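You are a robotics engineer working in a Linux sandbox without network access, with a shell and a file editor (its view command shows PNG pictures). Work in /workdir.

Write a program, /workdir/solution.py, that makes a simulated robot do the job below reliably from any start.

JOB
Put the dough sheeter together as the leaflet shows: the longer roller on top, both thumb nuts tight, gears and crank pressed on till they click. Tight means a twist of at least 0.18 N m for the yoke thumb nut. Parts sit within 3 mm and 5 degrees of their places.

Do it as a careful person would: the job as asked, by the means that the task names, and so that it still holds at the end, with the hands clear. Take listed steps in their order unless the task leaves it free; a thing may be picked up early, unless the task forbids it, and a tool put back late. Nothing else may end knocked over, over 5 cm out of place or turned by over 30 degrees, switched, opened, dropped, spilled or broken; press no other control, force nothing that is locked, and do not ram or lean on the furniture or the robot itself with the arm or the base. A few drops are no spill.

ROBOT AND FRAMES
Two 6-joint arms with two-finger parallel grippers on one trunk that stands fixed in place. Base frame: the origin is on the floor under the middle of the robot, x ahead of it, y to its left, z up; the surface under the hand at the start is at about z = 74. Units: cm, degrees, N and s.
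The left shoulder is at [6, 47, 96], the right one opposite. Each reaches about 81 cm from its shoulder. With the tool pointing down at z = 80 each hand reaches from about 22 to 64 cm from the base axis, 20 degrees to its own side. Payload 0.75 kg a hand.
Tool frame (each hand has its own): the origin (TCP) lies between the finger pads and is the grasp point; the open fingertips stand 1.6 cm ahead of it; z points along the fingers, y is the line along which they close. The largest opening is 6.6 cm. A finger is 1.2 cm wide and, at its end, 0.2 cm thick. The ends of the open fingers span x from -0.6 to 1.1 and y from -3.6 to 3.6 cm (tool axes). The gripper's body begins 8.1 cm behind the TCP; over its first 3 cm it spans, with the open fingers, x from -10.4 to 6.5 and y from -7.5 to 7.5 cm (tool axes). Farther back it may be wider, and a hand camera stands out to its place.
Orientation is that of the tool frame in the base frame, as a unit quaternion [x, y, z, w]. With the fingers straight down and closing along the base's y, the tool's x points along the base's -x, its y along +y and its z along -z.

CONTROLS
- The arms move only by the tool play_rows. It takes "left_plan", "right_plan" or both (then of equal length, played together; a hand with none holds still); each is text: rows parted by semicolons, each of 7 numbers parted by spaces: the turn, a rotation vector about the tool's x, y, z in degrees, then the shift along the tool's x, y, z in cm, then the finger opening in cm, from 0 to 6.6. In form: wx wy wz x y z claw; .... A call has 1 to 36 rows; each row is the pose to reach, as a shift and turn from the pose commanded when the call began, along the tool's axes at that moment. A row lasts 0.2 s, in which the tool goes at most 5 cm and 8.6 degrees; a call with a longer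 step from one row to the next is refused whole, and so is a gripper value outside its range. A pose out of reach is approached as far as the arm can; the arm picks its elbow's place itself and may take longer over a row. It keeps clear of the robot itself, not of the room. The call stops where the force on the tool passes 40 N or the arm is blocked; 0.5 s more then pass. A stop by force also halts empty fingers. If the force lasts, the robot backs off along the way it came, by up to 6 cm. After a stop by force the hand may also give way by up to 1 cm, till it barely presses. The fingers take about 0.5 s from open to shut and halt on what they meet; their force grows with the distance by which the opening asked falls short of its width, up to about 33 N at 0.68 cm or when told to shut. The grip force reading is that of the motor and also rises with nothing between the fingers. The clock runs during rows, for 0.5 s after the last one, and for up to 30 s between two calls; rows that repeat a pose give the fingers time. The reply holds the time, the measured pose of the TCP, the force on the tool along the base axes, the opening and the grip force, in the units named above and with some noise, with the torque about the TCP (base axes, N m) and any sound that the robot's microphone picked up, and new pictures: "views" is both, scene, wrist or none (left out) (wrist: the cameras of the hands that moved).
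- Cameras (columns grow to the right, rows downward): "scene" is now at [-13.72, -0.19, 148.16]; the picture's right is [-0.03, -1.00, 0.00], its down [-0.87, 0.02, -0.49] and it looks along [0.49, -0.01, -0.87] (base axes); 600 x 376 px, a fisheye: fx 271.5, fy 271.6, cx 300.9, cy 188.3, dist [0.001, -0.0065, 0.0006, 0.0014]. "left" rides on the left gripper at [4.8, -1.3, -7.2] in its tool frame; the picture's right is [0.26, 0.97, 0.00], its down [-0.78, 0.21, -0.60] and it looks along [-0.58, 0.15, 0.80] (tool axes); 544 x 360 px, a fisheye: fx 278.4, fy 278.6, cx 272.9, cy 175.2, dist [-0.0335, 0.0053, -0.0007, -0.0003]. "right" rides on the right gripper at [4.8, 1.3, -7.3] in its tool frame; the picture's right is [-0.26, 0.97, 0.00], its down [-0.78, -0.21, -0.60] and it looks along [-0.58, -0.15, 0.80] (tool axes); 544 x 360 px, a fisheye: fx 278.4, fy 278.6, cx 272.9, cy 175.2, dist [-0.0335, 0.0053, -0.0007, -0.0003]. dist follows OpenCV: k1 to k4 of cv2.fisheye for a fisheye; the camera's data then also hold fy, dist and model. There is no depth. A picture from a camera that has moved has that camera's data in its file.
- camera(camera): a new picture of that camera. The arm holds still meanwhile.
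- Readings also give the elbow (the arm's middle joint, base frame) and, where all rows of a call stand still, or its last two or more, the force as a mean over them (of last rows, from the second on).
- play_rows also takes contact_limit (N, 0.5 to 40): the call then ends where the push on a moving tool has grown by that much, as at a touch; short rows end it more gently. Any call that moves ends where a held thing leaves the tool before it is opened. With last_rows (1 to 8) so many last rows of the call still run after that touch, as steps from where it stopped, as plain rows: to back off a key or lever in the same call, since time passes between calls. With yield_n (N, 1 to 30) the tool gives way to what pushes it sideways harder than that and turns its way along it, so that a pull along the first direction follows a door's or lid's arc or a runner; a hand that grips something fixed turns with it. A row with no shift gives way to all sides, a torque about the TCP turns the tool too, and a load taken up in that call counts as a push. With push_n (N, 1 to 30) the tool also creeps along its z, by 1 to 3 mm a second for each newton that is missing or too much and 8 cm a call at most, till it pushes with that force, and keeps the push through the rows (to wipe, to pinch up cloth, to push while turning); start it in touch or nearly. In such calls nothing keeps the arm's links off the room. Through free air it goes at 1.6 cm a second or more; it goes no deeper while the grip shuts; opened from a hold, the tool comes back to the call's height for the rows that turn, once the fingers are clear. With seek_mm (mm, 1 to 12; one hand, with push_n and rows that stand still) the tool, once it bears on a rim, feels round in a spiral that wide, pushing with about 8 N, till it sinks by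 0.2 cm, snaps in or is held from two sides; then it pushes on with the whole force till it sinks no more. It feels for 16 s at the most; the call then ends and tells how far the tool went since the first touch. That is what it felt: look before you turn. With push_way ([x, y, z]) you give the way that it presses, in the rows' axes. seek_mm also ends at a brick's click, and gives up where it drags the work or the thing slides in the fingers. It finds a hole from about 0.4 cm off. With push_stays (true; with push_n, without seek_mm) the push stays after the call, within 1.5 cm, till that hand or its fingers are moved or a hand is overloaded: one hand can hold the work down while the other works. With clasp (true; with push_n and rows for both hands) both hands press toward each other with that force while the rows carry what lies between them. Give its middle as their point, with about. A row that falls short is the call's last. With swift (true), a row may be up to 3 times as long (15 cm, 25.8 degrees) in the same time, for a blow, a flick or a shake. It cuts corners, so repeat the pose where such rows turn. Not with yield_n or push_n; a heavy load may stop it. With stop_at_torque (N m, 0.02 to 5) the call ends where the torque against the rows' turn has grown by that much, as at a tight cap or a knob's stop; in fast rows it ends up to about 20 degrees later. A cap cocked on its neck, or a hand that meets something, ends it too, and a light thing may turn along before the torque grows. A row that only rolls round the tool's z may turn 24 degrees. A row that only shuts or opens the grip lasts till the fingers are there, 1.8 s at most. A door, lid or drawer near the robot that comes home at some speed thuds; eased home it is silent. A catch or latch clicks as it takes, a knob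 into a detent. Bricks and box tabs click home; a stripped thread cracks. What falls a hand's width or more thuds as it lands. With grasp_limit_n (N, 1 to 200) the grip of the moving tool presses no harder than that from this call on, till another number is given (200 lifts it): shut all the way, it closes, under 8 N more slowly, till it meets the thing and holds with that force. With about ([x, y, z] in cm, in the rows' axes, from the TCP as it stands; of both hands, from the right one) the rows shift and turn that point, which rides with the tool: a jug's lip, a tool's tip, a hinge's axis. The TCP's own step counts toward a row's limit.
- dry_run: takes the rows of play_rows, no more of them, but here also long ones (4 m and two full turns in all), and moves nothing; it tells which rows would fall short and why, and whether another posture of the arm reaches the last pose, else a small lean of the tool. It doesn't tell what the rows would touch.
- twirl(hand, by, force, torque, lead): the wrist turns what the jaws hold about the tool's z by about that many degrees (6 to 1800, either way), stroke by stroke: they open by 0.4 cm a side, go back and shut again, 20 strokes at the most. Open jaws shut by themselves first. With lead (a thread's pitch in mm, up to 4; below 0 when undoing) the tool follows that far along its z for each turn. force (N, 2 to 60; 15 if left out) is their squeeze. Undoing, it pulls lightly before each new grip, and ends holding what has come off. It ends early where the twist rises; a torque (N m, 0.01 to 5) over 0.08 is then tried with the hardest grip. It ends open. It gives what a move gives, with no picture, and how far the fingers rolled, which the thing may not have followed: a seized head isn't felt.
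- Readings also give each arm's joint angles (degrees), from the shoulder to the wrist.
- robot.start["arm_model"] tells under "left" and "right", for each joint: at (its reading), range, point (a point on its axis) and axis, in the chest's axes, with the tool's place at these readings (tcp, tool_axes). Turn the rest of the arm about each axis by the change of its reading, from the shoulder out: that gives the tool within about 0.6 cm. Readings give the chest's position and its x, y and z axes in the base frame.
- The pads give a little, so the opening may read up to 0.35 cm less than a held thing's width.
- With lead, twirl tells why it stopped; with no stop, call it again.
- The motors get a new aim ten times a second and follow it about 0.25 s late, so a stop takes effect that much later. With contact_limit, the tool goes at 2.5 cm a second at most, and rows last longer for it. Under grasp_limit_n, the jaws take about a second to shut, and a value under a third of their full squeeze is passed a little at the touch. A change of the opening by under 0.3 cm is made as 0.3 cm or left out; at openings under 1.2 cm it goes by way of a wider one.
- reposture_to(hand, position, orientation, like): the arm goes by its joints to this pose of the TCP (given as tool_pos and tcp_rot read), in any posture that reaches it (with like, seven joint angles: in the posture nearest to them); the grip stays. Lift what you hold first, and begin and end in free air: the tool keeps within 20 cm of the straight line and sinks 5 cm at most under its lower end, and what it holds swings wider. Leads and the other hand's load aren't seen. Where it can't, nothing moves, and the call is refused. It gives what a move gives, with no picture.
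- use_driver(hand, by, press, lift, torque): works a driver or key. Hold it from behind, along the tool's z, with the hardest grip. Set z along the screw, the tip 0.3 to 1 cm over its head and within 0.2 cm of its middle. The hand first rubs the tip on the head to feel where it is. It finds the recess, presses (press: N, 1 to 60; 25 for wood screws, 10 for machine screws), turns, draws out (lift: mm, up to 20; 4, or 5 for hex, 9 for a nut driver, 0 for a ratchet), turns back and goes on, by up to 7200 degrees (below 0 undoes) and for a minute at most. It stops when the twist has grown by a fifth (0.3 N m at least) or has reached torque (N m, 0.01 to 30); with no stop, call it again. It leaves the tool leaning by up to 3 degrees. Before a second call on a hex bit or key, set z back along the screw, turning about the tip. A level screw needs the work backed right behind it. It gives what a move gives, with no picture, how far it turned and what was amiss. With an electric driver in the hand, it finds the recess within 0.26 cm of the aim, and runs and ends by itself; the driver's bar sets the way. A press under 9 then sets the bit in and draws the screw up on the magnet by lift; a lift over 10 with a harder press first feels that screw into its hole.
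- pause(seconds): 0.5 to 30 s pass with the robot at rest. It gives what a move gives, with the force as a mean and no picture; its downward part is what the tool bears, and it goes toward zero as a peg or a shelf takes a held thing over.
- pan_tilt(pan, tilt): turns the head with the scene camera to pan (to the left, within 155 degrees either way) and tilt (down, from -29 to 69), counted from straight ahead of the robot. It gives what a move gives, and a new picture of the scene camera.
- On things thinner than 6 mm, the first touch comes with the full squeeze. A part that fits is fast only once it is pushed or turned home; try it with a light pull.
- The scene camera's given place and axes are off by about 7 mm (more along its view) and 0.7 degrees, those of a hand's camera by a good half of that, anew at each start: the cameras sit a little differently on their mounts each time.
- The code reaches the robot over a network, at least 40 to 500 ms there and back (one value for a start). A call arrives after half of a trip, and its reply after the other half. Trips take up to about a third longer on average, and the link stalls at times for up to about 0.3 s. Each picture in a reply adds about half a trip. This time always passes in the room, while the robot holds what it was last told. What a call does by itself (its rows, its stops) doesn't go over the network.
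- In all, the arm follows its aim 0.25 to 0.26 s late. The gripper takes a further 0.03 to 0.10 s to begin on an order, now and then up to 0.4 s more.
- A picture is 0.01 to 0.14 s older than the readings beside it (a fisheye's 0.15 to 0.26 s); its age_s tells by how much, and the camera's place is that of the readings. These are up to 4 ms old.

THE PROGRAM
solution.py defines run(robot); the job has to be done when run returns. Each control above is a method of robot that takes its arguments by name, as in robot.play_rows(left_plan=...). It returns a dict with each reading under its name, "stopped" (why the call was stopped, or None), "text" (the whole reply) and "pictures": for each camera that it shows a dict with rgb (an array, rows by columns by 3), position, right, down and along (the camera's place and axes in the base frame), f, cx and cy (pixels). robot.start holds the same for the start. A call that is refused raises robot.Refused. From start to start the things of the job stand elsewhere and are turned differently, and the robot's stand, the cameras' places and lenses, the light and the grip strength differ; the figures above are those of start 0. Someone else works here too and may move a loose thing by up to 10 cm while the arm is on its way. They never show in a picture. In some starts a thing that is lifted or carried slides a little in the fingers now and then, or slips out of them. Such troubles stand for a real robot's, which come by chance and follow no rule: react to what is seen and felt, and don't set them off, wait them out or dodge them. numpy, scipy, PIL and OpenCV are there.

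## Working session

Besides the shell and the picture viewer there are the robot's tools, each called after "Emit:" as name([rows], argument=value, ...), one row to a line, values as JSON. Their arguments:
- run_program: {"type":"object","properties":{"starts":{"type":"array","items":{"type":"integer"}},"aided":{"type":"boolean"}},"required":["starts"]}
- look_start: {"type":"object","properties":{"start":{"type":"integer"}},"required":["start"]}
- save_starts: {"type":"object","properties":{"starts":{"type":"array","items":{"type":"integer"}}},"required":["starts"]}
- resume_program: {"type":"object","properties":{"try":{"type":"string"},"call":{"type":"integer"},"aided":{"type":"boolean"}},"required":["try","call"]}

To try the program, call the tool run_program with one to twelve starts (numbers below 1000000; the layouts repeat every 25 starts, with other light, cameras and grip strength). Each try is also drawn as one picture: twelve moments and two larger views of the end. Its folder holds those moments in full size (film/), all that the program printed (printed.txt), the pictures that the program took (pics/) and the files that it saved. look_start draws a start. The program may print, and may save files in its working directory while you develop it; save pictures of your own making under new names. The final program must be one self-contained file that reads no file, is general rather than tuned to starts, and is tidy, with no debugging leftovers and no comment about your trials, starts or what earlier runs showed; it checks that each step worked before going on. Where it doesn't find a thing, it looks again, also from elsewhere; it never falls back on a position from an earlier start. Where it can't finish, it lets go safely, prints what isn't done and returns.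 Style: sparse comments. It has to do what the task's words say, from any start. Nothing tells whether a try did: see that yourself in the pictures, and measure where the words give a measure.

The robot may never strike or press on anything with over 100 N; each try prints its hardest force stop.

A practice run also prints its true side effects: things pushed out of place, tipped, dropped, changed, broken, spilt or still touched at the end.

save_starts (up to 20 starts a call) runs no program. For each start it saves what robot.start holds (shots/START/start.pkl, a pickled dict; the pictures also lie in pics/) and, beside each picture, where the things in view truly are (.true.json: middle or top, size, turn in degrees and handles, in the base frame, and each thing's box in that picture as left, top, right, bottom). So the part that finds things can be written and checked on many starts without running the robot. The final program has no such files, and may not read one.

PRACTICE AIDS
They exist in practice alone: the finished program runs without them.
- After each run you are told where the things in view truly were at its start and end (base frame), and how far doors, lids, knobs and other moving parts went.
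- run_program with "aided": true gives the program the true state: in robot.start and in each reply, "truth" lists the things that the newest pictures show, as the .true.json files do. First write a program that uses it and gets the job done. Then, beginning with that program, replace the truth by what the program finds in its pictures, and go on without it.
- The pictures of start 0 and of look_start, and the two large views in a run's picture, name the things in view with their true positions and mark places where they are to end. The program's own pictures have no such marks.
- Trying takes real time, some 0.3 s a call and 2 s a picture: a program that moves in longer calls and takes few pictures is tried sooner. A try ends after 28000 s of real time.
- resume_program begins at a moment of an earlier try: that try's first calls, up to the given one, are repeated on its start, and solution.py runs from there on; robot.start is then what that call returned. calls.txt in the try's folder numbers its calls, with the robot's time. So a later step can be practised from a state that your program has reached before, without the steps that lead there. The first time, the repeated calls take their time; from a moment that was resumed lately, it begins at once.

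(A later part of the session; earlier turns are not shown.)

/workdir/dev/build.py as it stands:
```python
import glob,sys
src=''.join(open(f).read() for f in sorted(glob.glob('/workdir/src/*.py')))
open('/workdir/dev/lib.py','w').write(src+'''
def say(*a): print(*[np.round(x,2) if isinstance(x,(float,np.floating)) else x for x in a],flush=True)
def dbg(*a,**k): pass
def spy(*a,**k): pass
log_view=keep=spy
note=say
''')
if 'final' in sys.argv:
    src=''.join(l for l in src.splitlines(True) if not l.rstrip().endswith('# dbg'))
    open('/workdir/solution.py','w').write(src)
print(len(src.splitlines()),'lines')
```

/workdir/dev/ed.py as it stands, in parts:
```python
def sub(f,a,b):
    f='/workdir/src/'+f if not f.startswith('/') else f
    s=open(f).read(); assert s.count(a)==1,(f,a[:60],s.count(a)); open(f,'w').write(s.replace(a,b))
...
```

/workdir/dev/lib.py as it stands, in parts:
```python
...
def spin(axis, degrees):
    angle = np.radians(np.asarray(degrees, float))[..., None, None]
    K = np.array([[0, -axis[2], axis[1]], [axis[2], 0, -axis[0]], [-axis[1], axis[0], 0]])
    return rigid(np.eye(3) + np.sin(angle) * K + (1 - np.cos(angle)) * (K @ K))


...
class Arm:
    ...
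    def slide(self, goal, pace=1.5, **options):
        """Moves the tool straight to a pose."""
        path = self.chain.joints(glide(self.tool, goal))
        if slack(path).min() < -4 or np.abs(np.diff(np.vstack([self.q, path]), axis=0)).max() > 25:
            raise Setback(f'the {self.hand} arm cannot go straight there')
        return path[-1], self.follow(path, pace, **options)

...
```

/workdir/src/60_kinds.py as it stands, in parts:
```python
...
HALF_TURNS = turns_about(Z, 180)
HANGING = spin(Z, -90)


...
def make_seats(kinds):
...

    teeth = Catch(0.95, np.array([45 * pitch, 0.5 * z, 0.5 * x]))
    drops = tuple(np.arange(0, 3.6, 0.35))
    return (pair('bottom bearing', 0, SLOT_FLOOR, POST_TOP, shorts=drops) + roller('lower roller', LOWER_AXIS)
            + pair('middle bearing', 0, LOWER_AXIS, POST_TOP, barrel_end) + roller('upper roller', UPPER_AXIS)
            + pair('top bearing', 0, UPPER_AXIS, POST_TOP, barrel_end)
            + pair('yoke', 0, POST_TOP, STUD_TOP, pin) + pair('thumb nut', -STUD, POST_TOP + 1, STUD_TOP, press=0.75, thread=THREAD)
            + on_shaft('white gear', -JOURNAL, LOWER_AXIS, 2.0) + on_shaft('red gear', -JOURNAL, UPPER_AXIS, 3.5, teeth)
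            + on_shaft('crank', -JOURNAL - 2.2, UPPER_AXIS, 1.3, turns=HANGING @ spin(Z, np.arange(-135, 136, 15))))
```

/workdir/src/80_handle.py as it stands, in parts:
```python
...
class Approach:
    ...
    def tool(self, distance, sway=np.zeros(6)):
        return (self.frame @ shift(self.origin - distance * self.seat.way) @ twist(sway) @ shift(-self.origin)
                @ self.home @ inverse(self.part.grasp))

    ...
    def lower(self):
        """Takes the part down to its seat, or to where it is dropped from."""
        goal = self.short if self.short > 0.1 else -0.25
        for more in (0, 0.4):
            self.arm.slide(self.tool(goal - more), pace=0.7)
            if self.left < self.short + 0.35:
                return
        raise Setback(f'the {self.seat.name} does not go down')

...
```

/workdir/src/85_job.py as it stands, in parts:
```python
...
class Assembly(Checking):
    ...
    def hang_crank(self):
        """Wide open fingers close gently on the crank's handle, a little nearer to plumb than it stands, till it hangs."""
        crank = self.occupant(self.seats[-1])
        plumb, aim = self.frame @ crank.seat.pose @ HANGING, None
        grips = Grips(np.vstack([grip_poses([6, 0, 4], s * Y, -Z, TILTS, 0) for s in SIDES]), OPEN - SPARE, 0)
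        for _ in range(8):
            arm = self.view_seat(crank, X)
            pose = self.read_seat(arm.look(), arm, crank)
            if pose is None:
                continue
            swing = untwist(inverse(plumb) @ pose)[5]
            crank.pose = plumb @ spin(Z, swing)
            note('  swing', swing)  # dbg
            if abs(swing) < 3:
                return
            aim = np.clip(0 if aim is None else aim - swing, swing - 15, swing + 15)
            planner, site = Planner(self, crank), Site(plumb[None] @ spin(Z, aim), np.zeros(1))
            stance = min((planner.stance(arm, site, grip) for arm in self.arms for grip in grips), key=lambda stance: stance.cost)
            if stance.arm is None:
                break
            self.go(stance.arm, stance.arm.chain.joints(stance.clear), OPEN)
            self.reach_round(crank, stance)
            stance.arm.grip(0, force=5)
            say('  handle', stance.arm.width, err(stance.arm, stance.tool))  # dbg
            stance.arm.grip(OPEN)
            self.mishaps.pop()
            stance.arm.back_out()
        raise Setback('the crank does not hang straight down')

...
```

```bash
cd /workdir/dev; cat > /tmp/e.py <<'EOF'
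from ed import *
sub('60_kinds.py',"turns=HANGING @ spin(Z, np.arange(-135, 136, 15))))","turns=HALF_TURNS))")
sub('60_kinds.py',"HANGING = spin(Z, -90)\n","")
sub('85_job.py',"crank.seat.pose @ HANGING, None","crank.seat.pose @ spin(Z, -90), None")
sub('85_job.py',"if abs(swing) < 3:","if abs(swing) < 3.8:")
EOF
PYTHONPATH=. python /tmp/e.py; python build.py; cd ..; for s in 168 163 169 170; do echo "--- $s"; grep -v "\[view" runs/058_start$s/log.txt | grep -B9 -A7 SETBACK | cut -c1-190; done
```

```text
3043 lines
--- 168
  hold  [-0.06  0.    0.01 -0.    0.23 -0.1 ] q 0.68 | loose [-0.09 -0.01  0.06  0.06  1.03 -0.06] 0.68
  hold  [-0.   -0.    0.01  0.09 -0.02 -0.01] q 0.69 | loose [-0.04 -0.02  0.08  0.42 -0.15  0.19] 0.7
  frame [ 0.03  0.03  0.06  0.04  0.05 -0.11] q 0.72 304.64
  short 0.0 z [ 0.7  -0.01 -0.71] right
  lined up [ 0.04  0.02  8.98 -0.03 -0.02  0.14]
  feel 8.6 left 8.3 [ 0.06  0.07  8.3  -0.1  -0.1   0.13] [-2.  -2.4  4.5]
  feel 8.6 left 8.3 [ 0.06  0.07  8.3  -0.1  -0.1   0.13] [-2.  -2.4  4.5]
  feel 8.6 left 8.3 [ 0.06  0.07  8.3  -0.1  -0.1   0.13] [-2.  -2.4  4.5]
  feel 8.6 left 8.3 [ 0.06  0.07  8.3  -0.1  -0.1   0.13] [-2.  -2.4  4.5]
SETBACK left bottom bearing e tool passed its limit at 44 N (the readings are from after the stop) call 65
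  hold SLID [ 0.07 -0.02  0.   -0.06  0.08  0.24] q 0.57 | loose [ -0.23  -0.01  -0.5    0.02 -15.13  -0.15] 0.72
  hold  [ 0.   -0.01 -0.    0.1   0.05 -0.04] q 0.72 | loose [ 0.   -0.01  0.    0.36  0.19 -0.08] 0.73
  frame [-0.01 -0.01  0.02  0.02  0.08 -0.08] q 0.71 420.64
  short 3.15 z [ 0.5   0.   -0.87] right
  lined up [-0.07  0.04  9.14 -0.07  0.18  0.09]
  feel 8.6 left 7.93 [ 0.05 -0.03  7.93 -0.1   0.22 -0.11] [1.2 1.5 0.4]
  feel 8.6 left 7.93 [ 0.05 -0.03  7.93 -0.1   0.22 -0.11] [1.2 1.5 0.4]
--- 163
  at [-0.03 -0.   -0.08  0.02  0.07 -0.07]
  twist 6 3.9 [ 0.16 -0.08  0.36] [1.2 1.7 0.1] 2.38
  frame [ 0.   -0.01 -0.   -0.1   0.01 -0.1 ] q 0.68 215.2
  seated 0.73 60.56 0.94 short 0.02
== checkpoint s12 after call 678
white gear cost 27.28 right relay [ 34.65 -38.66  75.1 ] t 1633.8 call 678
  hover [ -0.21   0.14  -0.    -0.03  -0.04 -71.86] 8.23 16
  at part [-0.09 -0.01 -0.06  0.1   0.18 -0.13] open 6.1
  width 1.9 of 4.3 z [-0.07 -0.5  -0.87] [-1.   1.3  6.2]
SETBACK white gear the white gear is not gripped as meant call 684
white gear cost 27.2 right relay [ 34.44 -38.52  75.1 ] t 1652.4 call 685
  hover [-0.03 -0.13  0.    0.05  0.02 -0.08] 8.16 16
  at part [-0.01 -0.03 -0.04 -0.23  0.07 -0.15] open 6.1
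  width 1.9 of 4.3 z [ 0.07  0.49 -0.87] [-1.6 -0.1  3.1]
SETBACK white gear the white gear is not gripped as meant call 692
white gear cost 26.82 right relay [ 34.41 -38.65  75.1 ] t 1675.5 call 693
  hover None None 16
white gear cost 0.0 right direct [ 34.48 -38.56  75.1 ] t 1687.1 call 696
  hover [ 0.11 -0.09 -0.   -0.   -0.04 -0.16] 11.25 16
  at part [-0.06 -0.1  -0.04  0.06  0.19 -0.27] open 4.46
  width 1.95 of 2.06 z [-0.  0. -1.] [0.4 0.3 6.4]
  hold  [-0.04 -0.01 -0.02 -0.   -0.06 -0.54] q 0.6 | loose [ 0.01  0.02 -0.13  0.02 -0.71 -0.88] 0.63
--- 169
  lined up [ 0.03 -0.01  7.72 -0.04  0.24 -0.17]
  feel 7.2 left 6.61 [ 0.03 -0.01  6.61 -0.01  0.19 -0.15] [0.4 1.  2.2]
  feel 7.2 left 6.61 [ 0.03 -0.01  6.61 -0.01  0.19 -0.15] [0.4 1.  2.2]
  feel 7.2 left 6.61 [ 0.03 -0.01  6.61 -0.01  0.19 -0.15] [0.4 1.  2.2]
  feel 7.2 left 6.61 [ 0.03 -0.01  6.61 -0.01  0.19 -0.15] [0.4 1.  2.2]
  feel 1.7 left 1.2 [ 0.   -0.05  1.2  -0.97 -0.25 -0.11] [0.6 1.6 2.5]
  feel 1.7 left 1.2 [ 0.   -0.05  1.2  -0.97 -0.25 -0.11] [0.6 1.6 2.5]
  feel 1.7 left 1.2 [ 0.   -0.05  1.2  -0.97 -0.25 -0.11] [0.6 1.6 2.5]
  feel 1.7 left 1.2 [ 0.   -0.05  1.2  -0.97 -0.25 -0.11] [0.6 1.6 2.5]
SETBACK right middle bearing the right middle bearing does not go down call 259
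  hold SLID [ 0.03  0.    0.02  0.31 -0.02 -0.46] q 0.46 | loose [ 0.14 -0.01  0.5   0.35  0.83 -0.39] 0.65
  hold  [-0.    0.    0.   -0.03 -0.05 -0.04] q 0.67 | loose [-0.    0.    0.01 -0.05 -0.1  -0.06] 0.67
  frame [ 0.02 -0.05  0.    0.03 -0.12 -0.01] q 0.68 239.93
  short 0.0 z [-0.28 -0.01 -0.96] right
  lined up [-0.06  0.04  7.74 -0.18  0.09 -0.27]
  feel 7.2 left 6.69 [ 0.    0.04  6.69 -0.01  0.03 -0.37] [ 1.4 -0.2  1. ]
  feel 7.2 left 6.69 [ 0.    0.04  6.69 -0.01  0.03 -0.37] [ 1.4 -0.2  1. ]
--
  twist 12 9.54 [ 0.12 -0.06  0.36] [-3.8 -5.7 -3.2] 2.4
  twist 18 15.56 [ 0.22 -0.08  0.34] [-4.2 -5.3 -1.2] 2.45
  frame [ 0.03  0.01  0.02 -0.03 -0.04  0.02] q 0.73 125.12
  seated 0.72 54.14 0.9 short 0.0
== checkpoint s11 after call 501
right thumb nut cost 0.0 right direct [ 48.37 -43.21  74.6 ] t 1310.4 call 501
  hover [ 0.06 -0.02  0.   -0.01  0.01 10.08] 12.07 16
  at part [ 0.09  0.06 -0.04 -0.01  0.07  0.14] open 4.9
  width 2.43 of 2.5 z [-0. -0. -1.] [1.7 1.4 3.2]
SETBACK right thumb nut m stopped: stopped in row 7 (right hand): the held thing left the tool call 509
right thumb nut cost 0.0 right direct [ 48.12 -43.29  74.6 ] t 1342.6 call 515
  hover [-0.01  0.03 -0.   -0.01  0.01 -1.51] 12.24 16
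  at part [-0.11 -0.03 -0.06  0.22  0.27  0.32] open 4.9
  width 2.43 of 2.5 z [-0.01  0.   -1.  ] [-1.9 -0.1  4.2]
  hold  [ 0.03  0.02  0.01 -0.05  0.12 -0.02] q 0.7 | loose [ 0.03  0.02  0.04 -0.26  1.06 -0.06] 0.7
  hold  [-0.    0.    0.01 -0.05  0.06 -0.01] q 0.64 | loose [-0.02 -0.    0.06 -0.13  0.81 -0.05] 0.64
  frame [ 0.01  0.03  0.01 -0.03  0.11  0.09] q 0.74 264.79
--- 170
  hover [-0.03  0.02  0.    0.02  0.01  0.62] 10.36 16
  at part [ 0.07  0.1  -0.06  0.37 -0.17 -0.  ] open 4.1
  width 2.24 of 2.3 z [ 0.26  0.01 -0.97] [-0.6  1.7  1.2]
  hold  [-0.06  0.01 -0.01  0.14  0.23  0.21] q 0.61 | loose [-0.05  0.   -0.02  0.36  0.48  0.28] 0.61
  laid [27.95  0.53 74.  ] [ 0.03  0.   -0.01  0.05  0.03  0.16] [0.  1.3 7.2]
right middle bearing cost 0.0 right direct [27.92  0.53 75.85] t 487.7 call 178
  hover [ 0.1   0.    0.    0.01  0.01 -0.72] 10.42 16
  at part [-0.1  -0.1  -0.04 -0.08 -0.02  0.24] open 4.7
  width 0.0 of 2.3 z [-0. -0. -1.] [ 0.5 -0.8  0.7]
SETBACK right middle bearing the middle bearing is not gripped as meant call 185
right middle bearing cost 0.25 right direct [28.01  0.54 75.85] t 509.9 call 186
  hover None None 16
right middle bearing cost 4.56 right direct [22.72  8.16 75.85] t 517.0 call 188
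  hover [ 0.01 -0.01  0.    0.    0.03 -0.  ] 10.66 16
  at part [-0.05 -0.07 -0.15 -0.27  0.08 -0.03] open 3.0
  width 2.24 of 2.3 z [-0. -0. -1.] [ 0.5 -1.7  2.3]
  hold  [-0.01 -0.   -0.   -0.05  0.11  0.4 ] q 0.59 | loose [-0.    0.   -0.01 -0.08  0.21  0.44] 0.59
```

```bash
cd /workdir/dev; cat > /tmp/e.py <<'EOF'
from ed import *
sub('80_handle.py',"self.arm.slide(self.tool(goal - more), pace=0.7)","self.arm.slide(self.tool(goal - more), pace=0.7, contact_limit=25)")
EOF
PYTHONPATH=. python /tmp/e.py; python build.py; cd ..; cat src/10_space.py src/20_shapes.py src/30_sight.py
```

```text
3043 lines
"""Assembles the dough sheeter with two arms.

Units are cm and degrees. Poses are 4x4 matrices; most helpers also take stacks of them.
"""
import contextlib
import copy
import functools
import itertools
import re
from dataclasses import dataclass

import cv2
import numpy as np
from scipy.optimize import least_squares
from scipy.spatial import ConvexHull
from scipy.spatial.transform import Rotation


class Setback(Exception):
    """A step did not work; it may be tried again."""


# ---------------------------------------------------------------- poses

X, Y, Z = np.eye(3)
EYE = np.eye(4)
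norm = np.linalg.norm


def unit(v):
    return v / (norm(v, axis=-1, keepdims=True) + 1e-12)


def rigid(axes, place=(0, 0, 0)):
    axes, place = np.asarray(axes, float), np.asarray(place, float)
    T = np.zeros(np.broadcast_shapes(axes.shape[:-2], place.shape[:-1]) + (4, 4))
    T[..., :3, :3], T[..., :3, 3], T[..., 3, 3] = axes, place, 1
    return T


def shift(place):
    return rigid(np.eye(3), place)


def spin(axis, degrees):
    angle = np.radians(np.asarray(degrees, float))[..., None, None]
    K = np.array([[0, -axis[2], axis[1]], [axis[2], 0, -axis[0]], [-axis[1], axis[0], 0]])
    return rigid(np.eye(3) + np.sin(angle) * K + (1 - np.cos(angle)) * (K @ K))


def inverse(T):
    axes = np.swapaxes(T[..., :3, :3], -1, -2)
    return rigid(axes, -(axes @ T[..., :3, 3:])[..., 0])


def carry(T, points):
    points = np.asarray(points, float)
    if points.ndim == 1:
        return T[..., :3, :3] @ points + T[..., :3, 3]
    return points @ np.swapaxes(T[..., :3, :3], -1, -2) + T[..., None, :3, 3]


def twist(d):
    """Pose from a shift and a rotation vector."""
    d = np.asarray(d, float)
    axes = Rotation.from_rotvec(d[..., 3:].reshape(-1, 3), degrees=True).as_matrix()
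    return rigid(axes.reshape(d.shape[:-1] + (3, 3)), d[..., :3])


def untwist(T):
    turn = Rotation.from_matrix(T[..., :3, :3].reshape(-1, 3, 3)).as_rotvec(degrees=True)
    return np.concatenate([T[..., :3, 3], turn.reshape(T.shape[:-2] + (3,))], -1)


def angle_between(a, b):
    return np.degrees(np.arccos(np.clip((unit(a) * unit(b)).sum(-1), -1, 1)))


def lattice(*axes):
    return np.stack(np.meshgrid(*axes, indexing='ij'), -1).reshape(-1, len(axes))


def glide(start, end, step=0.5):
    """Poses on the straight way from start to end, both included."""
    d = untwist(inverse(start) @ end)
    n = int(max(norm(d[:3]) / step, norm(d[3:]) / (4 * step))) + 2
    return start @ twist(np.linspace(0, 1, n)[:, None] * d)


# ---------------------------------------------------------------- kinematics

UPPER_ARM = np.array([5.955, 0, 30])
FOREARM, HAND = 30.0, 19.97
LOWEST = np.array([-100, -75, 24, -165, 10, -170])
HIGHEST = np.array([130, 71, 150, 165, 123, 170])
LIFT_LIMIT = 10.7  # N m of weight that the shoulder can raise; it holds and lowers more


@dataclass
class Chain:
    side: int
    base: np.ndarray

    def links(self, q):
        """Frames of the six joints and of the tool."""
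        q = np.asarray(q, float)
        s = self.side
        waist = self.base @ spin(Z, s * q[..., 0])
        upper = waist @ spin(Y, q[..., 1])
        elbow = upper @ shift(UPPER_ARM) @ spin(Y, q[..., 2])
        roll = elbow @ shift(FOREARM * Z) @ spin(Z, s * q[..., 3])
        pitch = roll @ spin(Y, q[..., 4])
        turn = pitch @ spin(Z, s * q[..., 5])
        return waist, upper, elbow, roll, pitch, turn, turn @ shift(HAND * Z)

    def tool(self, q):
        return self.links(q)[-1]

    def joints(self, T):
        """Joint angles for tool poses; the elbow is straight where they are out of reach."""
        T = inverse(self.base) @ T
        d = carry(T, -HAND * Z)
        upper, lead = norm(UPPER_ARM), np.arctan2(UPPER_ARM[0], UPPER_ARM[2])
        cos = np.clip(((d * d).sum(-1) - upper ** 2 - FOREARM ** 2) / (2 * upper * FOREARM), -1, 1)
        bend = np.arccos(cos)
        lean = (np.arctan2(np.hypot(d[..., 0], d[..., 1]), d[..., 2])
                - np.arctan2(FOREARM * np.sin(bend), upper + FOREARM * cos))
        waist, q2, q3 = np.degrees([np.arctan2(d[..., 1], d[..., 0]), lean - lead, bend + lead])
        M = inverse(spin(Z, waist) @ spin(Y, q2 + q3)) @ T
        roll, pitch, turn = np.degrees([np.arctan2(M[..., 1, 2], M[..., 0, 2]),
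                                        np.arccos(np.clip(M[..., 2, 2], -1, 1)),
                                        np.arctan2(M[..., 2, 1], -M[..., 2, 0])])
        return np.stack([self.side * waist, q2, q3, self.side * roll, pitch, self.side * turn], -1)

    def jacobian(self, q):
        """Shift and turn of the tool, along the base axes, for a degree of each joint."""
        *frames, tool = self.links(q)
        axes = np.array([f[:3, :3] @ a for f, a in
                         zip(frames, (self.side * Z, Y, Y, self.side * Z, Y, self.side * Z))])
        levers = tool[:3, 3] - np.array([f[:3, 3] for f in frames])
        return np.c_[np.radians(np.cross(axes, levers)), axes].T

    def weight_torques(self, q, load=0.0):
        """Torque of the arm's weight, and of a load in kg, on each joint (N m)."""
        *frames, tool = self.links(q)
        masses = ((0.8, carry(frames[1], 0.65 * UPPER_ARM), 2), (0.7, carry(frames[2], 16.5 * Z), 3),
                  (0.9, carry(tool, -0.7 * X - 10.5 * Z), 6), (load, tool[..., :3, 3], 6))
        torques = np.zeros(np.shape(q))
        for j, axis in enumerate((self.side * Z, Y, Y, self.side * Z, Y, self.side * Z)):
            about = frames[j][..., :3, :3] @ axis
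            for mass, at, last in masses:
                if j < last:
                    lever = (at - frames[j][..., :3, 3]) / 100
                    torques[..., j] += (np.cross(lever, -9.81 * mass * Z) * about).sum(-1)
        return torques


def shoulder_torque(q, load):
    """The shoulder's share of Chain.weight_torques, in closed form."""
    _, q2, q3, q4, q5, _ = np.radians(np.moveaxis(q, -1, 0))
    elbow, forearm = UPPER_ARM[0] * np.cos(q2) + UPPER_ARM[2] * np.sin(q2), np.sin(q2 + q3)
    hand = forearm * np.cos(q5) + np.cos(q2 + q3) * np.sin(q5) * np.cos(q4)
    return 0.0981 * ((2.12 + load) * elbow + (38.55 + FOREARM * load) * forearm + (8.5 + HAND * load) * hand)


def slack(q):
    """Degrees left to the nearest joint limit."""
    return np.minimum(q - LOWEST, HIGHEST - q).min(-1)


def travel(a, b):
    """Rough time of a joint move, in seconds."""
    return (np.abs(a - b) / [25, 25, 30, 40, 40, 50]).max(-1) + (np.abs(a - b) / 300).sum(-1)


# ---------------------------------------------------------------- shapes

AXIS_ORDER = {0: [2, 0, 1], 1: [0, 2, 1], 2: [0, 1, 2]}


def block(xs, ys, zs):
    return lattice(xs, ys, zs).astype(float)


def prism(outline, ends, axis=2):
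    return np.array([[u, v, w] for w in ends for u, v in outline], float)[:, AXIS_ORDER[axis]]


def circle(radius, at=(0, 0), n=24):
    t = np.arange(n) * 2 * np.pi / n
    radius = radius * (2 / (1 + np.cos(np.pi / n)) if n > 8 else 1)
    return np.c_[at[0] + radius * np.cos(t), at[1] + radius * np.sin(t)]


def drum(radii, ends, at=(0, 0), axis=2, n=24):
    return np.vstack([prism(circle(r, at, n), [w], axis)
                      for r, w in zip(np.broadcast_to(radii, len(ends)), ends)])


def hole(radius, level, at=(0, 0), facing=1):
    return drum(radius, [level], at, n=16), facing * Z


class Shape:
    """A union of convex solids, with sample points along its edges and drawn marks."""

    def __init__(self, solids, marks=(), step=0.2, edgeless=()):
        self.solids, self.step = solids, step
        planes, samples = [], []

        def sample(a, b, left, right, mark):
            n = max(1, round(norm(b - a) / step))
            samples.extend(np.r_[a + (b - a) * t, unit(b - a), left, right, mark, norm(b - a) / n]
                           for t in (np.arange(n) + 0.5) / n)

        for k, corners in enumerate(solids):
            hull = ConvexHull(corners)
            faces = hull.equations
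            planes.append(faces[np.unique(faces.round(3) + 0.0, axis=0, return_index=True)[1]])
            for i, neighbours in enumerate(() if k in edgeless else hull.neighbors):
                for j in neighbours:
                    if j > i and faces[i, :3] @ faces[j, :3] < 0.9995:
                        a, b = corners[np.intersect1d(hull.simplices[i], hull.simplices[j])]
                        sample(a, b, faces[i, :3], faces[j, :3], False)
        for outline, normal in marks:
            for a, b in zip(outline, np.roll(outline, -1, 0)):
                sample(a, b, normal, normal, True)
        self.planes = np.vstack(planes).astype(np.float32)
        self.first = np.cumsum([0] + [len(p) for p in planes[:-1]])
        corners = np.vstack(solids)
        self.centre = (corners.min(0) + corners.max(0)) / 2
        self.radius = norm(corners - self.centre, axis=1).max()

        samples = np.array(samples)
        points, along, left, right, (mark, length) = *np.split(samples[:, :12], 4, 1), samples[:, 12:].T
        out = unit(left + right)
        buried = sum(self.holds(points + 0.02 * (np.cos(t) * out + np.sin(t) * np.cross(along, out))).astype(int)
                     for t in (np.arange(12) + 0.3) * np.pi / 6)
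        rounded = ((left * right).sum(1) > 0.85) & (mark == 0)
        keep = (mark > 0) | np.where(rounded, buried <= 6, (buried != 6) & (buried < 11))
        self.points, self.along, self.left, self.right, self.rounded, self.length = (
            a[keep] for a in (points, along, left, right, rounded, length))

    def depths(self, points):
        return np.asarray(points, np.float32) @ self.planes[:, :3].T + self.planes[:, 3]

    def holds(self, points):
        return (np.maximum.reduceat(self.depths(points), self.first, axis=1) < 0).any(1)

    def hides(self, eye, points, grow=-0.01):
        """Whether the shape, grown a little, lies between the eye and each point."""
        sight, to = points - eye, self.centre - eye
        t = np.clip(sight @ to / (sight * sight).sum(1), 0, 1)
        near = np.flatnonzero(norm(t[:, None] * sight - to, axis=1) < self.radius + 2 * abs(grow))
        hidden = np.zeros(len(points), bool)
        a = self.depths(eye[None]) - np.float32(grow)
        for some in np.array_split(near, len(near) // 1500 + 1) if len(near) else ():
            b = self.depths(points[some]) - np.float32(grow)
            t = a / np.where(np.abs(a - b) < 1e-7, 1e-7, a - b)
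            enter = np.maximum.reduceat(np.where(a > 0, np.where(b > 0, 2, t), 0), self.first, axis=1)
            leave = np.minimum.reduceat(np.where((b > 0) & (a <= 0), t, 1), self.first, axis=1)
            hidden[some] = (enter < leave).any(1)
        return hidden

    def visible(self, eye):
        sight = eye - self.points
        left, right = (sight * self.left).sum(1) > 0, (sight * self.right).sum(1) > 0
        i = np.flatnonzero(np.where(self.rounded, left != right, left | right))
        return i[~self.hides(eye, self.points[i])]


# The frame's axes: x to its rear, y to its left, origin on the table under its middle.
CHEEK, STUD, POST_TOP, STUD_TOP = 7.4, 2.7, 14.8, 17.0
SLOT_FLOOR, LOWER_AXIS, UPPER_AXIS = 6.2, 7.6, 11.3
SIDES = (1, -1)


def frame_shape():
    solids = [block((-5.96, 5.96), (-9.96, 9.96), (0, 1.15)), block((-3.96, -3.22), (-6.63, 6.63), (1.15, 4.3)),
              prism([(3.2, 8.9), (10, 10.6), (10, 10.52), (3.2, 8.82)], (-6.6, 6.6), axis=1)]
    for s in SIDES:
        ys = (s * 6.63, s * 8.18)
        solids += [block((-3.98, 3.98), ys, (1.15, 6.18))]
        solids += [block((t * 1.27, t * 3.98), ys, (6.18, 14.78)) for t in SIDES]
        solids += [drum((0.28, 0.28, 0.2), (14.78, 16.85, STUD_TOP), (-STUD, s * CHEEK), n=12),
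                   drum(0.28, (14.78, 15.8), (STUD, s * CHEEK), n=12)]
        solids += [drum(0.62, (1.15, 1.7), (t * 5, s * 9), n=6) for t in SIDES]
    label = np.array([[-3.99, y, z] for y, z in ((-5.05, 1.6), (5.05, 1.6), (5.05, 3.9), (-5.05, 3.9))])
    return Shape(solids, [(label, -X)], step=0.4)


BOARD = shift(0.55 * Z) @ spin(Y, 29)


def leaflet_shape():
    return Shape([carry(BOARD, block((0, 0.1), (-21, 21), (0, 29.7)))], step=1)


def bearing_shape(height, top, bottom):
    solids = []
    for s in SIDES:
        solids += [block((-1.15, 1.15), (s * 0.65, s * 1.2), (0, height))]
        solids += [block((t * 0.87, t * 1.15), (s * 1.2, s * 1.8), (0, height)) for t in SIDES]
    t = np.linspace(0, np.pi, 8)
    y, d = 0.65 * np.cos(t), 0.65 * np.sin(t)
    solids += [prism([(y[k], z) for k in (i, i + 1) for z in (bottom * d[k], height - top * d[k])],
                     (-1.15, 1.15), axis=0) for i in range(7)]
    return Shape(solids)


def yoke_shape():
    outline = [(s * x, t * y) for s in SIDES for t in SIDES for x, y in ((0.9, 3.6), (0.5, 4))]
    return Shape([prism(outline, (0, 1))], [hole(0.36, z, (0, s * STUD), f) for s in SIDES for z, f in ((1, 1), (0, -1))])


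def nut_shape():
    return Shape([drum(1.26, (0, 1.2))], [hole(0.3, 1.2), hole(0.3, 0, facing=-1)])


def gear_shape():
    tooth = prism([(x, s * y) for s in SIDES for x, y in ((1.2, 0.26), (1.75, 0.26), (2.17, 0.1))], (0, 0.95))
    return Shape([drum(1.03, (0.95, 2.2)), drum(1.45, (0, 0.95), n=20)] + [carry(spin(Z, 36 * k), tooth) for k in range(10)],
                 [hole(0.4, 2.2), hole(0.4, 0, facing=-1)])


BARREL, JOURNAL = 6.2, 8.75


def roller_shape(end):
    return Shape([drum(1.8, (-BARREL, BARREL)), drum(0.6, (BARREL, JOURNAL), n=16), drum(0.6, (-JOURNAL, -BARREL), n=16),
                  drum(0.39, (JOURNAL, end), n=16)], step=0.25)


def rest_shape():
    rails = [block((s * x - 0.35, s * x + 0.35), (-4.5, 4.5), (0.8, 1.5)) for s in SIDES for x in (2.1, 5.7)]
    return Shape([block((-7, 7), (-4.95, 4.95), (0, 0.8))] + rails, step=0.4)


def crank_shape():
    return Shape([drum(1.06, (0, 1.4)), block((0.7, 6.88), (-0.75, 0.75), (0, 0.5)),
                  drum((0.68, 0.94, 0.94, 0.66), (0.5, 1.5, 5.35, 6), (6, 0))], [hole(0.41, 1.4), hole(0.41, 0, facing=-1)])


TIP = np.array([0.34, 0, 1.6])


def finger_solids(opening, side):
    """In tool axes. The inner face leans, so that the opening is the gap between the tips."""
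    blade = [(x, y, z) for xs, thick, z in (((-0.17, 0.85), 0.16, 1.6), ((-1.85, 1.72), 1.7, -2.9),
                                            ((-2.69, 2.15), 1.9, -5.1)) for x in xs for y in (0, thick)]
    solids = [np.array(blade), drum(0.9, (0, 1.9), (1.86, -5.02), axis=1), block((-1.8, 1.9), (0, 1.9), (-8, -5))]
    return [np.c_[s[:, 0], side * (opening / 2 + 0.198 - 0.107 * s[:, 2] + s[:, 1]), s[:, 2]] for s in solids]


def fingers_shape(opening):
    screws = [(drum(0.075, [s * (opening / 2 + 0.85)], (-0.05 + 1.22 * k, -6.25), axis=1, n=8), -s * Y)
              for s in SIDES for k in (-1, 0, 1)]
    return Shape(finger_solids(opening, 1) + finger_solids(opening, -1), screws, step=0.15, edgeless=(2, 5))


# ---------------------------------------------------------------- pictures and edges

class View:
    """A fisheye picture, its camera's pose and the shapes that stand in front of it."""

    def __init__(self, picture, pose=None, screens=()):
        self.rgb = picture['rgb']
        self.size = np.array(self.rgb.shape[1::-1])
        self.focal, self.middle = np.array([picture['f'], picture['fy']]), np.array([picture['cx'], picture['cy']])
        self.dist = picture['dist']
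        given = rigid(np.column_stack([picture[k] for k in ('right', 'down', 'along')]), picture['position'])
        self.pose = twist(untwist(given)) if pose is None else pose
        self.screens = list(screens)
        self.cache = {}

    def copy(self, pose, rgb):
        other = copy.copy(self)
        other.pose, other.rgb, other.screens, other.cache = pose, rgb, [], {}
        return other

    @property
    def eye(self):
        return self.pose[:3, 3]

    def stretch(self, angle):
        return 1 + angle ** 2 * np.polyval(self.dist[::-1], angle ** 2)

    def pixels(self, points):
        p = (points - self.eye) @ self.pose[:3, :3]
        off = np.hypot(p[..., 0], p[..., 1]) + 1e-9
        angle = np.arctan2(off, p[..., 2])
        return self.middle + self.focal * p[..., :2] * (angle * self.stretch(np.minimum(angle, 1.3)) / off)[..., None]

    def rays(self, pixels):
        p = (np.asarray(pixels, float) - self.middle) / self.focal
        angle = off = norm(p, axis=-1, keepdims=True) + 1e-9
        for _ in range(5):
            angle = off / self.stretch(angle)
        return np.concatenate([p * np.sin(angle) / off, np.cos(angle)], -1) @ self.pose[:3, :3].T

    def on_level(self, pixels, z):
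        rays = self.rays(pixels)
        return self.eye + rays * (z - self.eye[2]) / np.minimum(rays[..., 2:], -1e-3)

    def inside(self, pixels, border=3):
        return (((pixels > border) & (pixels < self.size - 1 - border)).all(-1)
                & (norm(pixels - self.middle, axis=-1) < self.focal[0] - border))

    def lookup(self, image, pixels):
        u, v = np.moveaxis(np.clip(np.round(pixels), 0, self.size - 1).astype(int), -1, 0)
        return image[v, u]

    def hidden(self, points, others=(), grow=0.06):
        hidden = np.zeros(len(points), bool)
        for shape, T in self.screens + list(others):
            back = inverse(T)
            hidden[~hidden] = shape.hides(carry(back, self.eye), carry(back, points[~hidden]), grow)
        return hidden

    def gradients(self):
        if 'gradients' not in self.cache:
            tone = 255 * (self.rgb.astype(np.float32) / 255) ** 0.75
            tone = cv2.GaussianBlur(tone, (0, 0), 0.8)
            self.cache['gradients'] = [cv2.Sobel(tone, -1, *order, scale=1 / 8) for order in ((1, 0), (0, 1))]
        return self.cache['gradients']

    def burnt(self, pixels):
        """Whether all round each pixel is plain white, so that no edge could show."""
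        if 'burnt' not in self.cache:
            self.cache['burnt'] = cv2.erode(self.rgb.min(2), np.ones((3, 3))) > 244
        return self.lookup(self.cache['burnt'], pixels)

    def edge_maps(self, spread):
        """How much of an edge there is near each pixel, for twelve directions of its normal."""
        if spread not in self.cache:
            gx, gy = self.gradients()
            xx, yy, xy = (gx * gx).sum(2), (gy * gy).sum(2), (gx * gy).sum(2)
            maps = []
            for t in np.arange(12) * np.pi / 12:
                c, s = float(np.cos(t)), float(np.sin(t))
                aligned = (c * c * xx + s * s * yy + 2 * c * s * xy) / (xx + yy + 1e-6)
                edge = cv2.dilate((xx + yy) / (xx + yy + 15) * cv2.pow(aligned, 8), np.ones((spread, spread)))
                maps.append((255 * cv2.GaussianBlur(edge, (0, 0), 0.4 * spread)).astype(np.uint8))
            self.cache[spread] = np.array(maps)
        return self.cache[spread]

    def edges(self, shape, T, others=()):
        """The shape's edge samples in view: points, pixels, normals, pixels per cm of shift, weights."""
        i = shape.visible(carry(inverse(T), self.eye))
        points = carry(T, shape.points[i])
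        shown = self.inside(self.pixels(points))
        shown[shown] = ~self.hidden(points[shown], others)
        i, points = i[shown], points[shown]
        pixels = self.pixels(points)
        rate = np.stack([self.pixels(points + 1e-3 * axis) - pixels for axis in np.eye(3)], 2) * 1e3
        along = np.einsum('nij,nj->ni', rate, shape.along[i] @ T[:3, :3].T)
        normals = unit(along[:, ::-1] * [1, -1])
        weights = np.minimum(1, norm(along, axis=1) * shape.length[i] / 3)
        return points, pixels, normals, np.einsum('ni,nij->nj', normals, rate), weights

    def edges_across(self, pixels, normals, reach):
        """Offsets and strengths of the four best edges along each normal."""
        steps = np.arange(-reach - 1, reach + 1.1, 0.5)
        tangents = normals[:, ::-1] * [1, -1]
        across = along = 0
        for aside in (-1.2, 0, 1.2):
            at = ((pixels + aside * tangents)[:, None] + steps[:, None] * normals[:, None]).astype(np.float32)
            gx, gy = (cv2.remap(g, at, None, cv2.INTER_CUBIC) / 3 for g in self.gradients())
            across = across + gx * normals[:, 0, None, None] + gy * normals[:, 1, None, None]
            along = along + gx * tangents[:, 0, None, None] + gy * tangents[:, 1, None, None]
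        across, along = (across ** 2).sum(2), (along ** 2).sum(2)
        size = np.sqrt(across)
        a, b, c = size[:, :-2], size[:, 1:-1], size[:, 2:]
        strength = across / (across + 8) * (across / (across + along + 1e-6)) ** 3
        strength = np.where((b > a) & (b >= c), strength[:, 1:-1], 0)
        offsets = steps[1:-1] + 0.25 * np.clip((a - c) / (a - 2 * b + c - 1e-9), -1, 1)
        best = np.argsort(-strength * np.exp(-0.5 * (offsets / reach) ** 2), axis=1)[:, :4]
        return np.take_along_axis(offsets, best, 1), np.take_along_axis(strength, best, 1)


@dataclass
class Fit:
    pose: np.ndarray
    information: np.ndarray
    quality: float
    support: float


def fit_edges(views, shape, T, spread, about=None, others=(), reaches=(5, 3, 2)):
    """Moves the shape onto the pictures' edges; spread is its leeway along and round the axes of about."""
    about = T @ shift(shape.centre) if about is None else about
    local, spread = inverse(about) @ T, np.maximum(spread, 1e-3)
    moved = np.zeros(6)
    for reach in reaches:
        found = []
        for view in views:
            points, pixels, normals, rate, weights = view.edges(shape, about @ twist(moved) @ local, others)
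            if len(points):
                rate = rate @ about[:3, :3]
                levers = carry(inverse(about), points) - moved[:3]
                found.append((np.c_[rate, np.radians(np.cross(levers, rate))], weights * (1 - 0.75 * view.burnt(pixels)),
                              *view.edges_across(pixels, normals, reach + 1)))
        if not found:
            return Fit(T, np.zeros((6, 6)), 0, 0)
        A, weights, offsets, strengths = map(np.concatenate, zip(*found))

        def pull(step, width):
            share = strengths * np.exp(-0.5 * ((offsets - (A @ step)[:, None]) / width) ** 2)
            total = share.sum(1)
            return (share * offsets).sum(1) / (total + 1e-9), weights * total / (total + 0.25)

        step = np.zeros(6)
        for width in np.geomspace(0.6 * reach, max(0.7, 0.25 * reach), 8):
            wanted, trust = pull(step, width)
            weighted = A.T * (0.3 * trust / width ** 2)
            information = weighted @ A
            step = np.linalg.solve(information + np.diag(spread ** -2), weighted @ wanted - moved / spread ** 2)
        moved = untwist(shift(moved[:3]) @ twist(step) @ twist(np.r_[0, 0, 0, moved[3:]]))
    support = pull(step, 1.0)[1].sum()
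    return Fit(twist(untwist(about @ twist(moved) @ local)), information, support / (weights.sum() + 1), support)


def rank_moves(view, shape, T, moves, others=(), spread=5, keep=3):
    """The few of many small moves that lay the shape best on the picture's edges, all unlike."""
    points, _, normals, _, weights = view.edges(shape, T, others)
    some = np.flatnonzero(weights > 0.3)
    some = some[::max(1, len(some) // 200)]
    if not len(some):
        return [T]
    way = np.round(np.arctan2(normals[some, 1], normals[some, 0]) / np.pi * 12).astype(int) % 12
    scores = []
    for batch in np.array_split(moves, len(moves) // 500 + 1):
        u, v = np.clip(view.pixels(carry(batch, points[some])).round(), 0, view.size - 1).astype(int).T
        scores.append(view.edge_maps(spread)[way[:, None], v, u].mean(0))
    scores = np.concatenate(scores)
    marks = view.pixels(carry(moves, points[some[::max(1, len(some) // 10)]]))
    best = []
    for _ in range(keep):
        i = scores.argmax()
        best.append(moves[i] @ T)
        scores[norm(marks - marks[i], axis=2).mean(1) < 1.5 * spread] = -1
    return best
```

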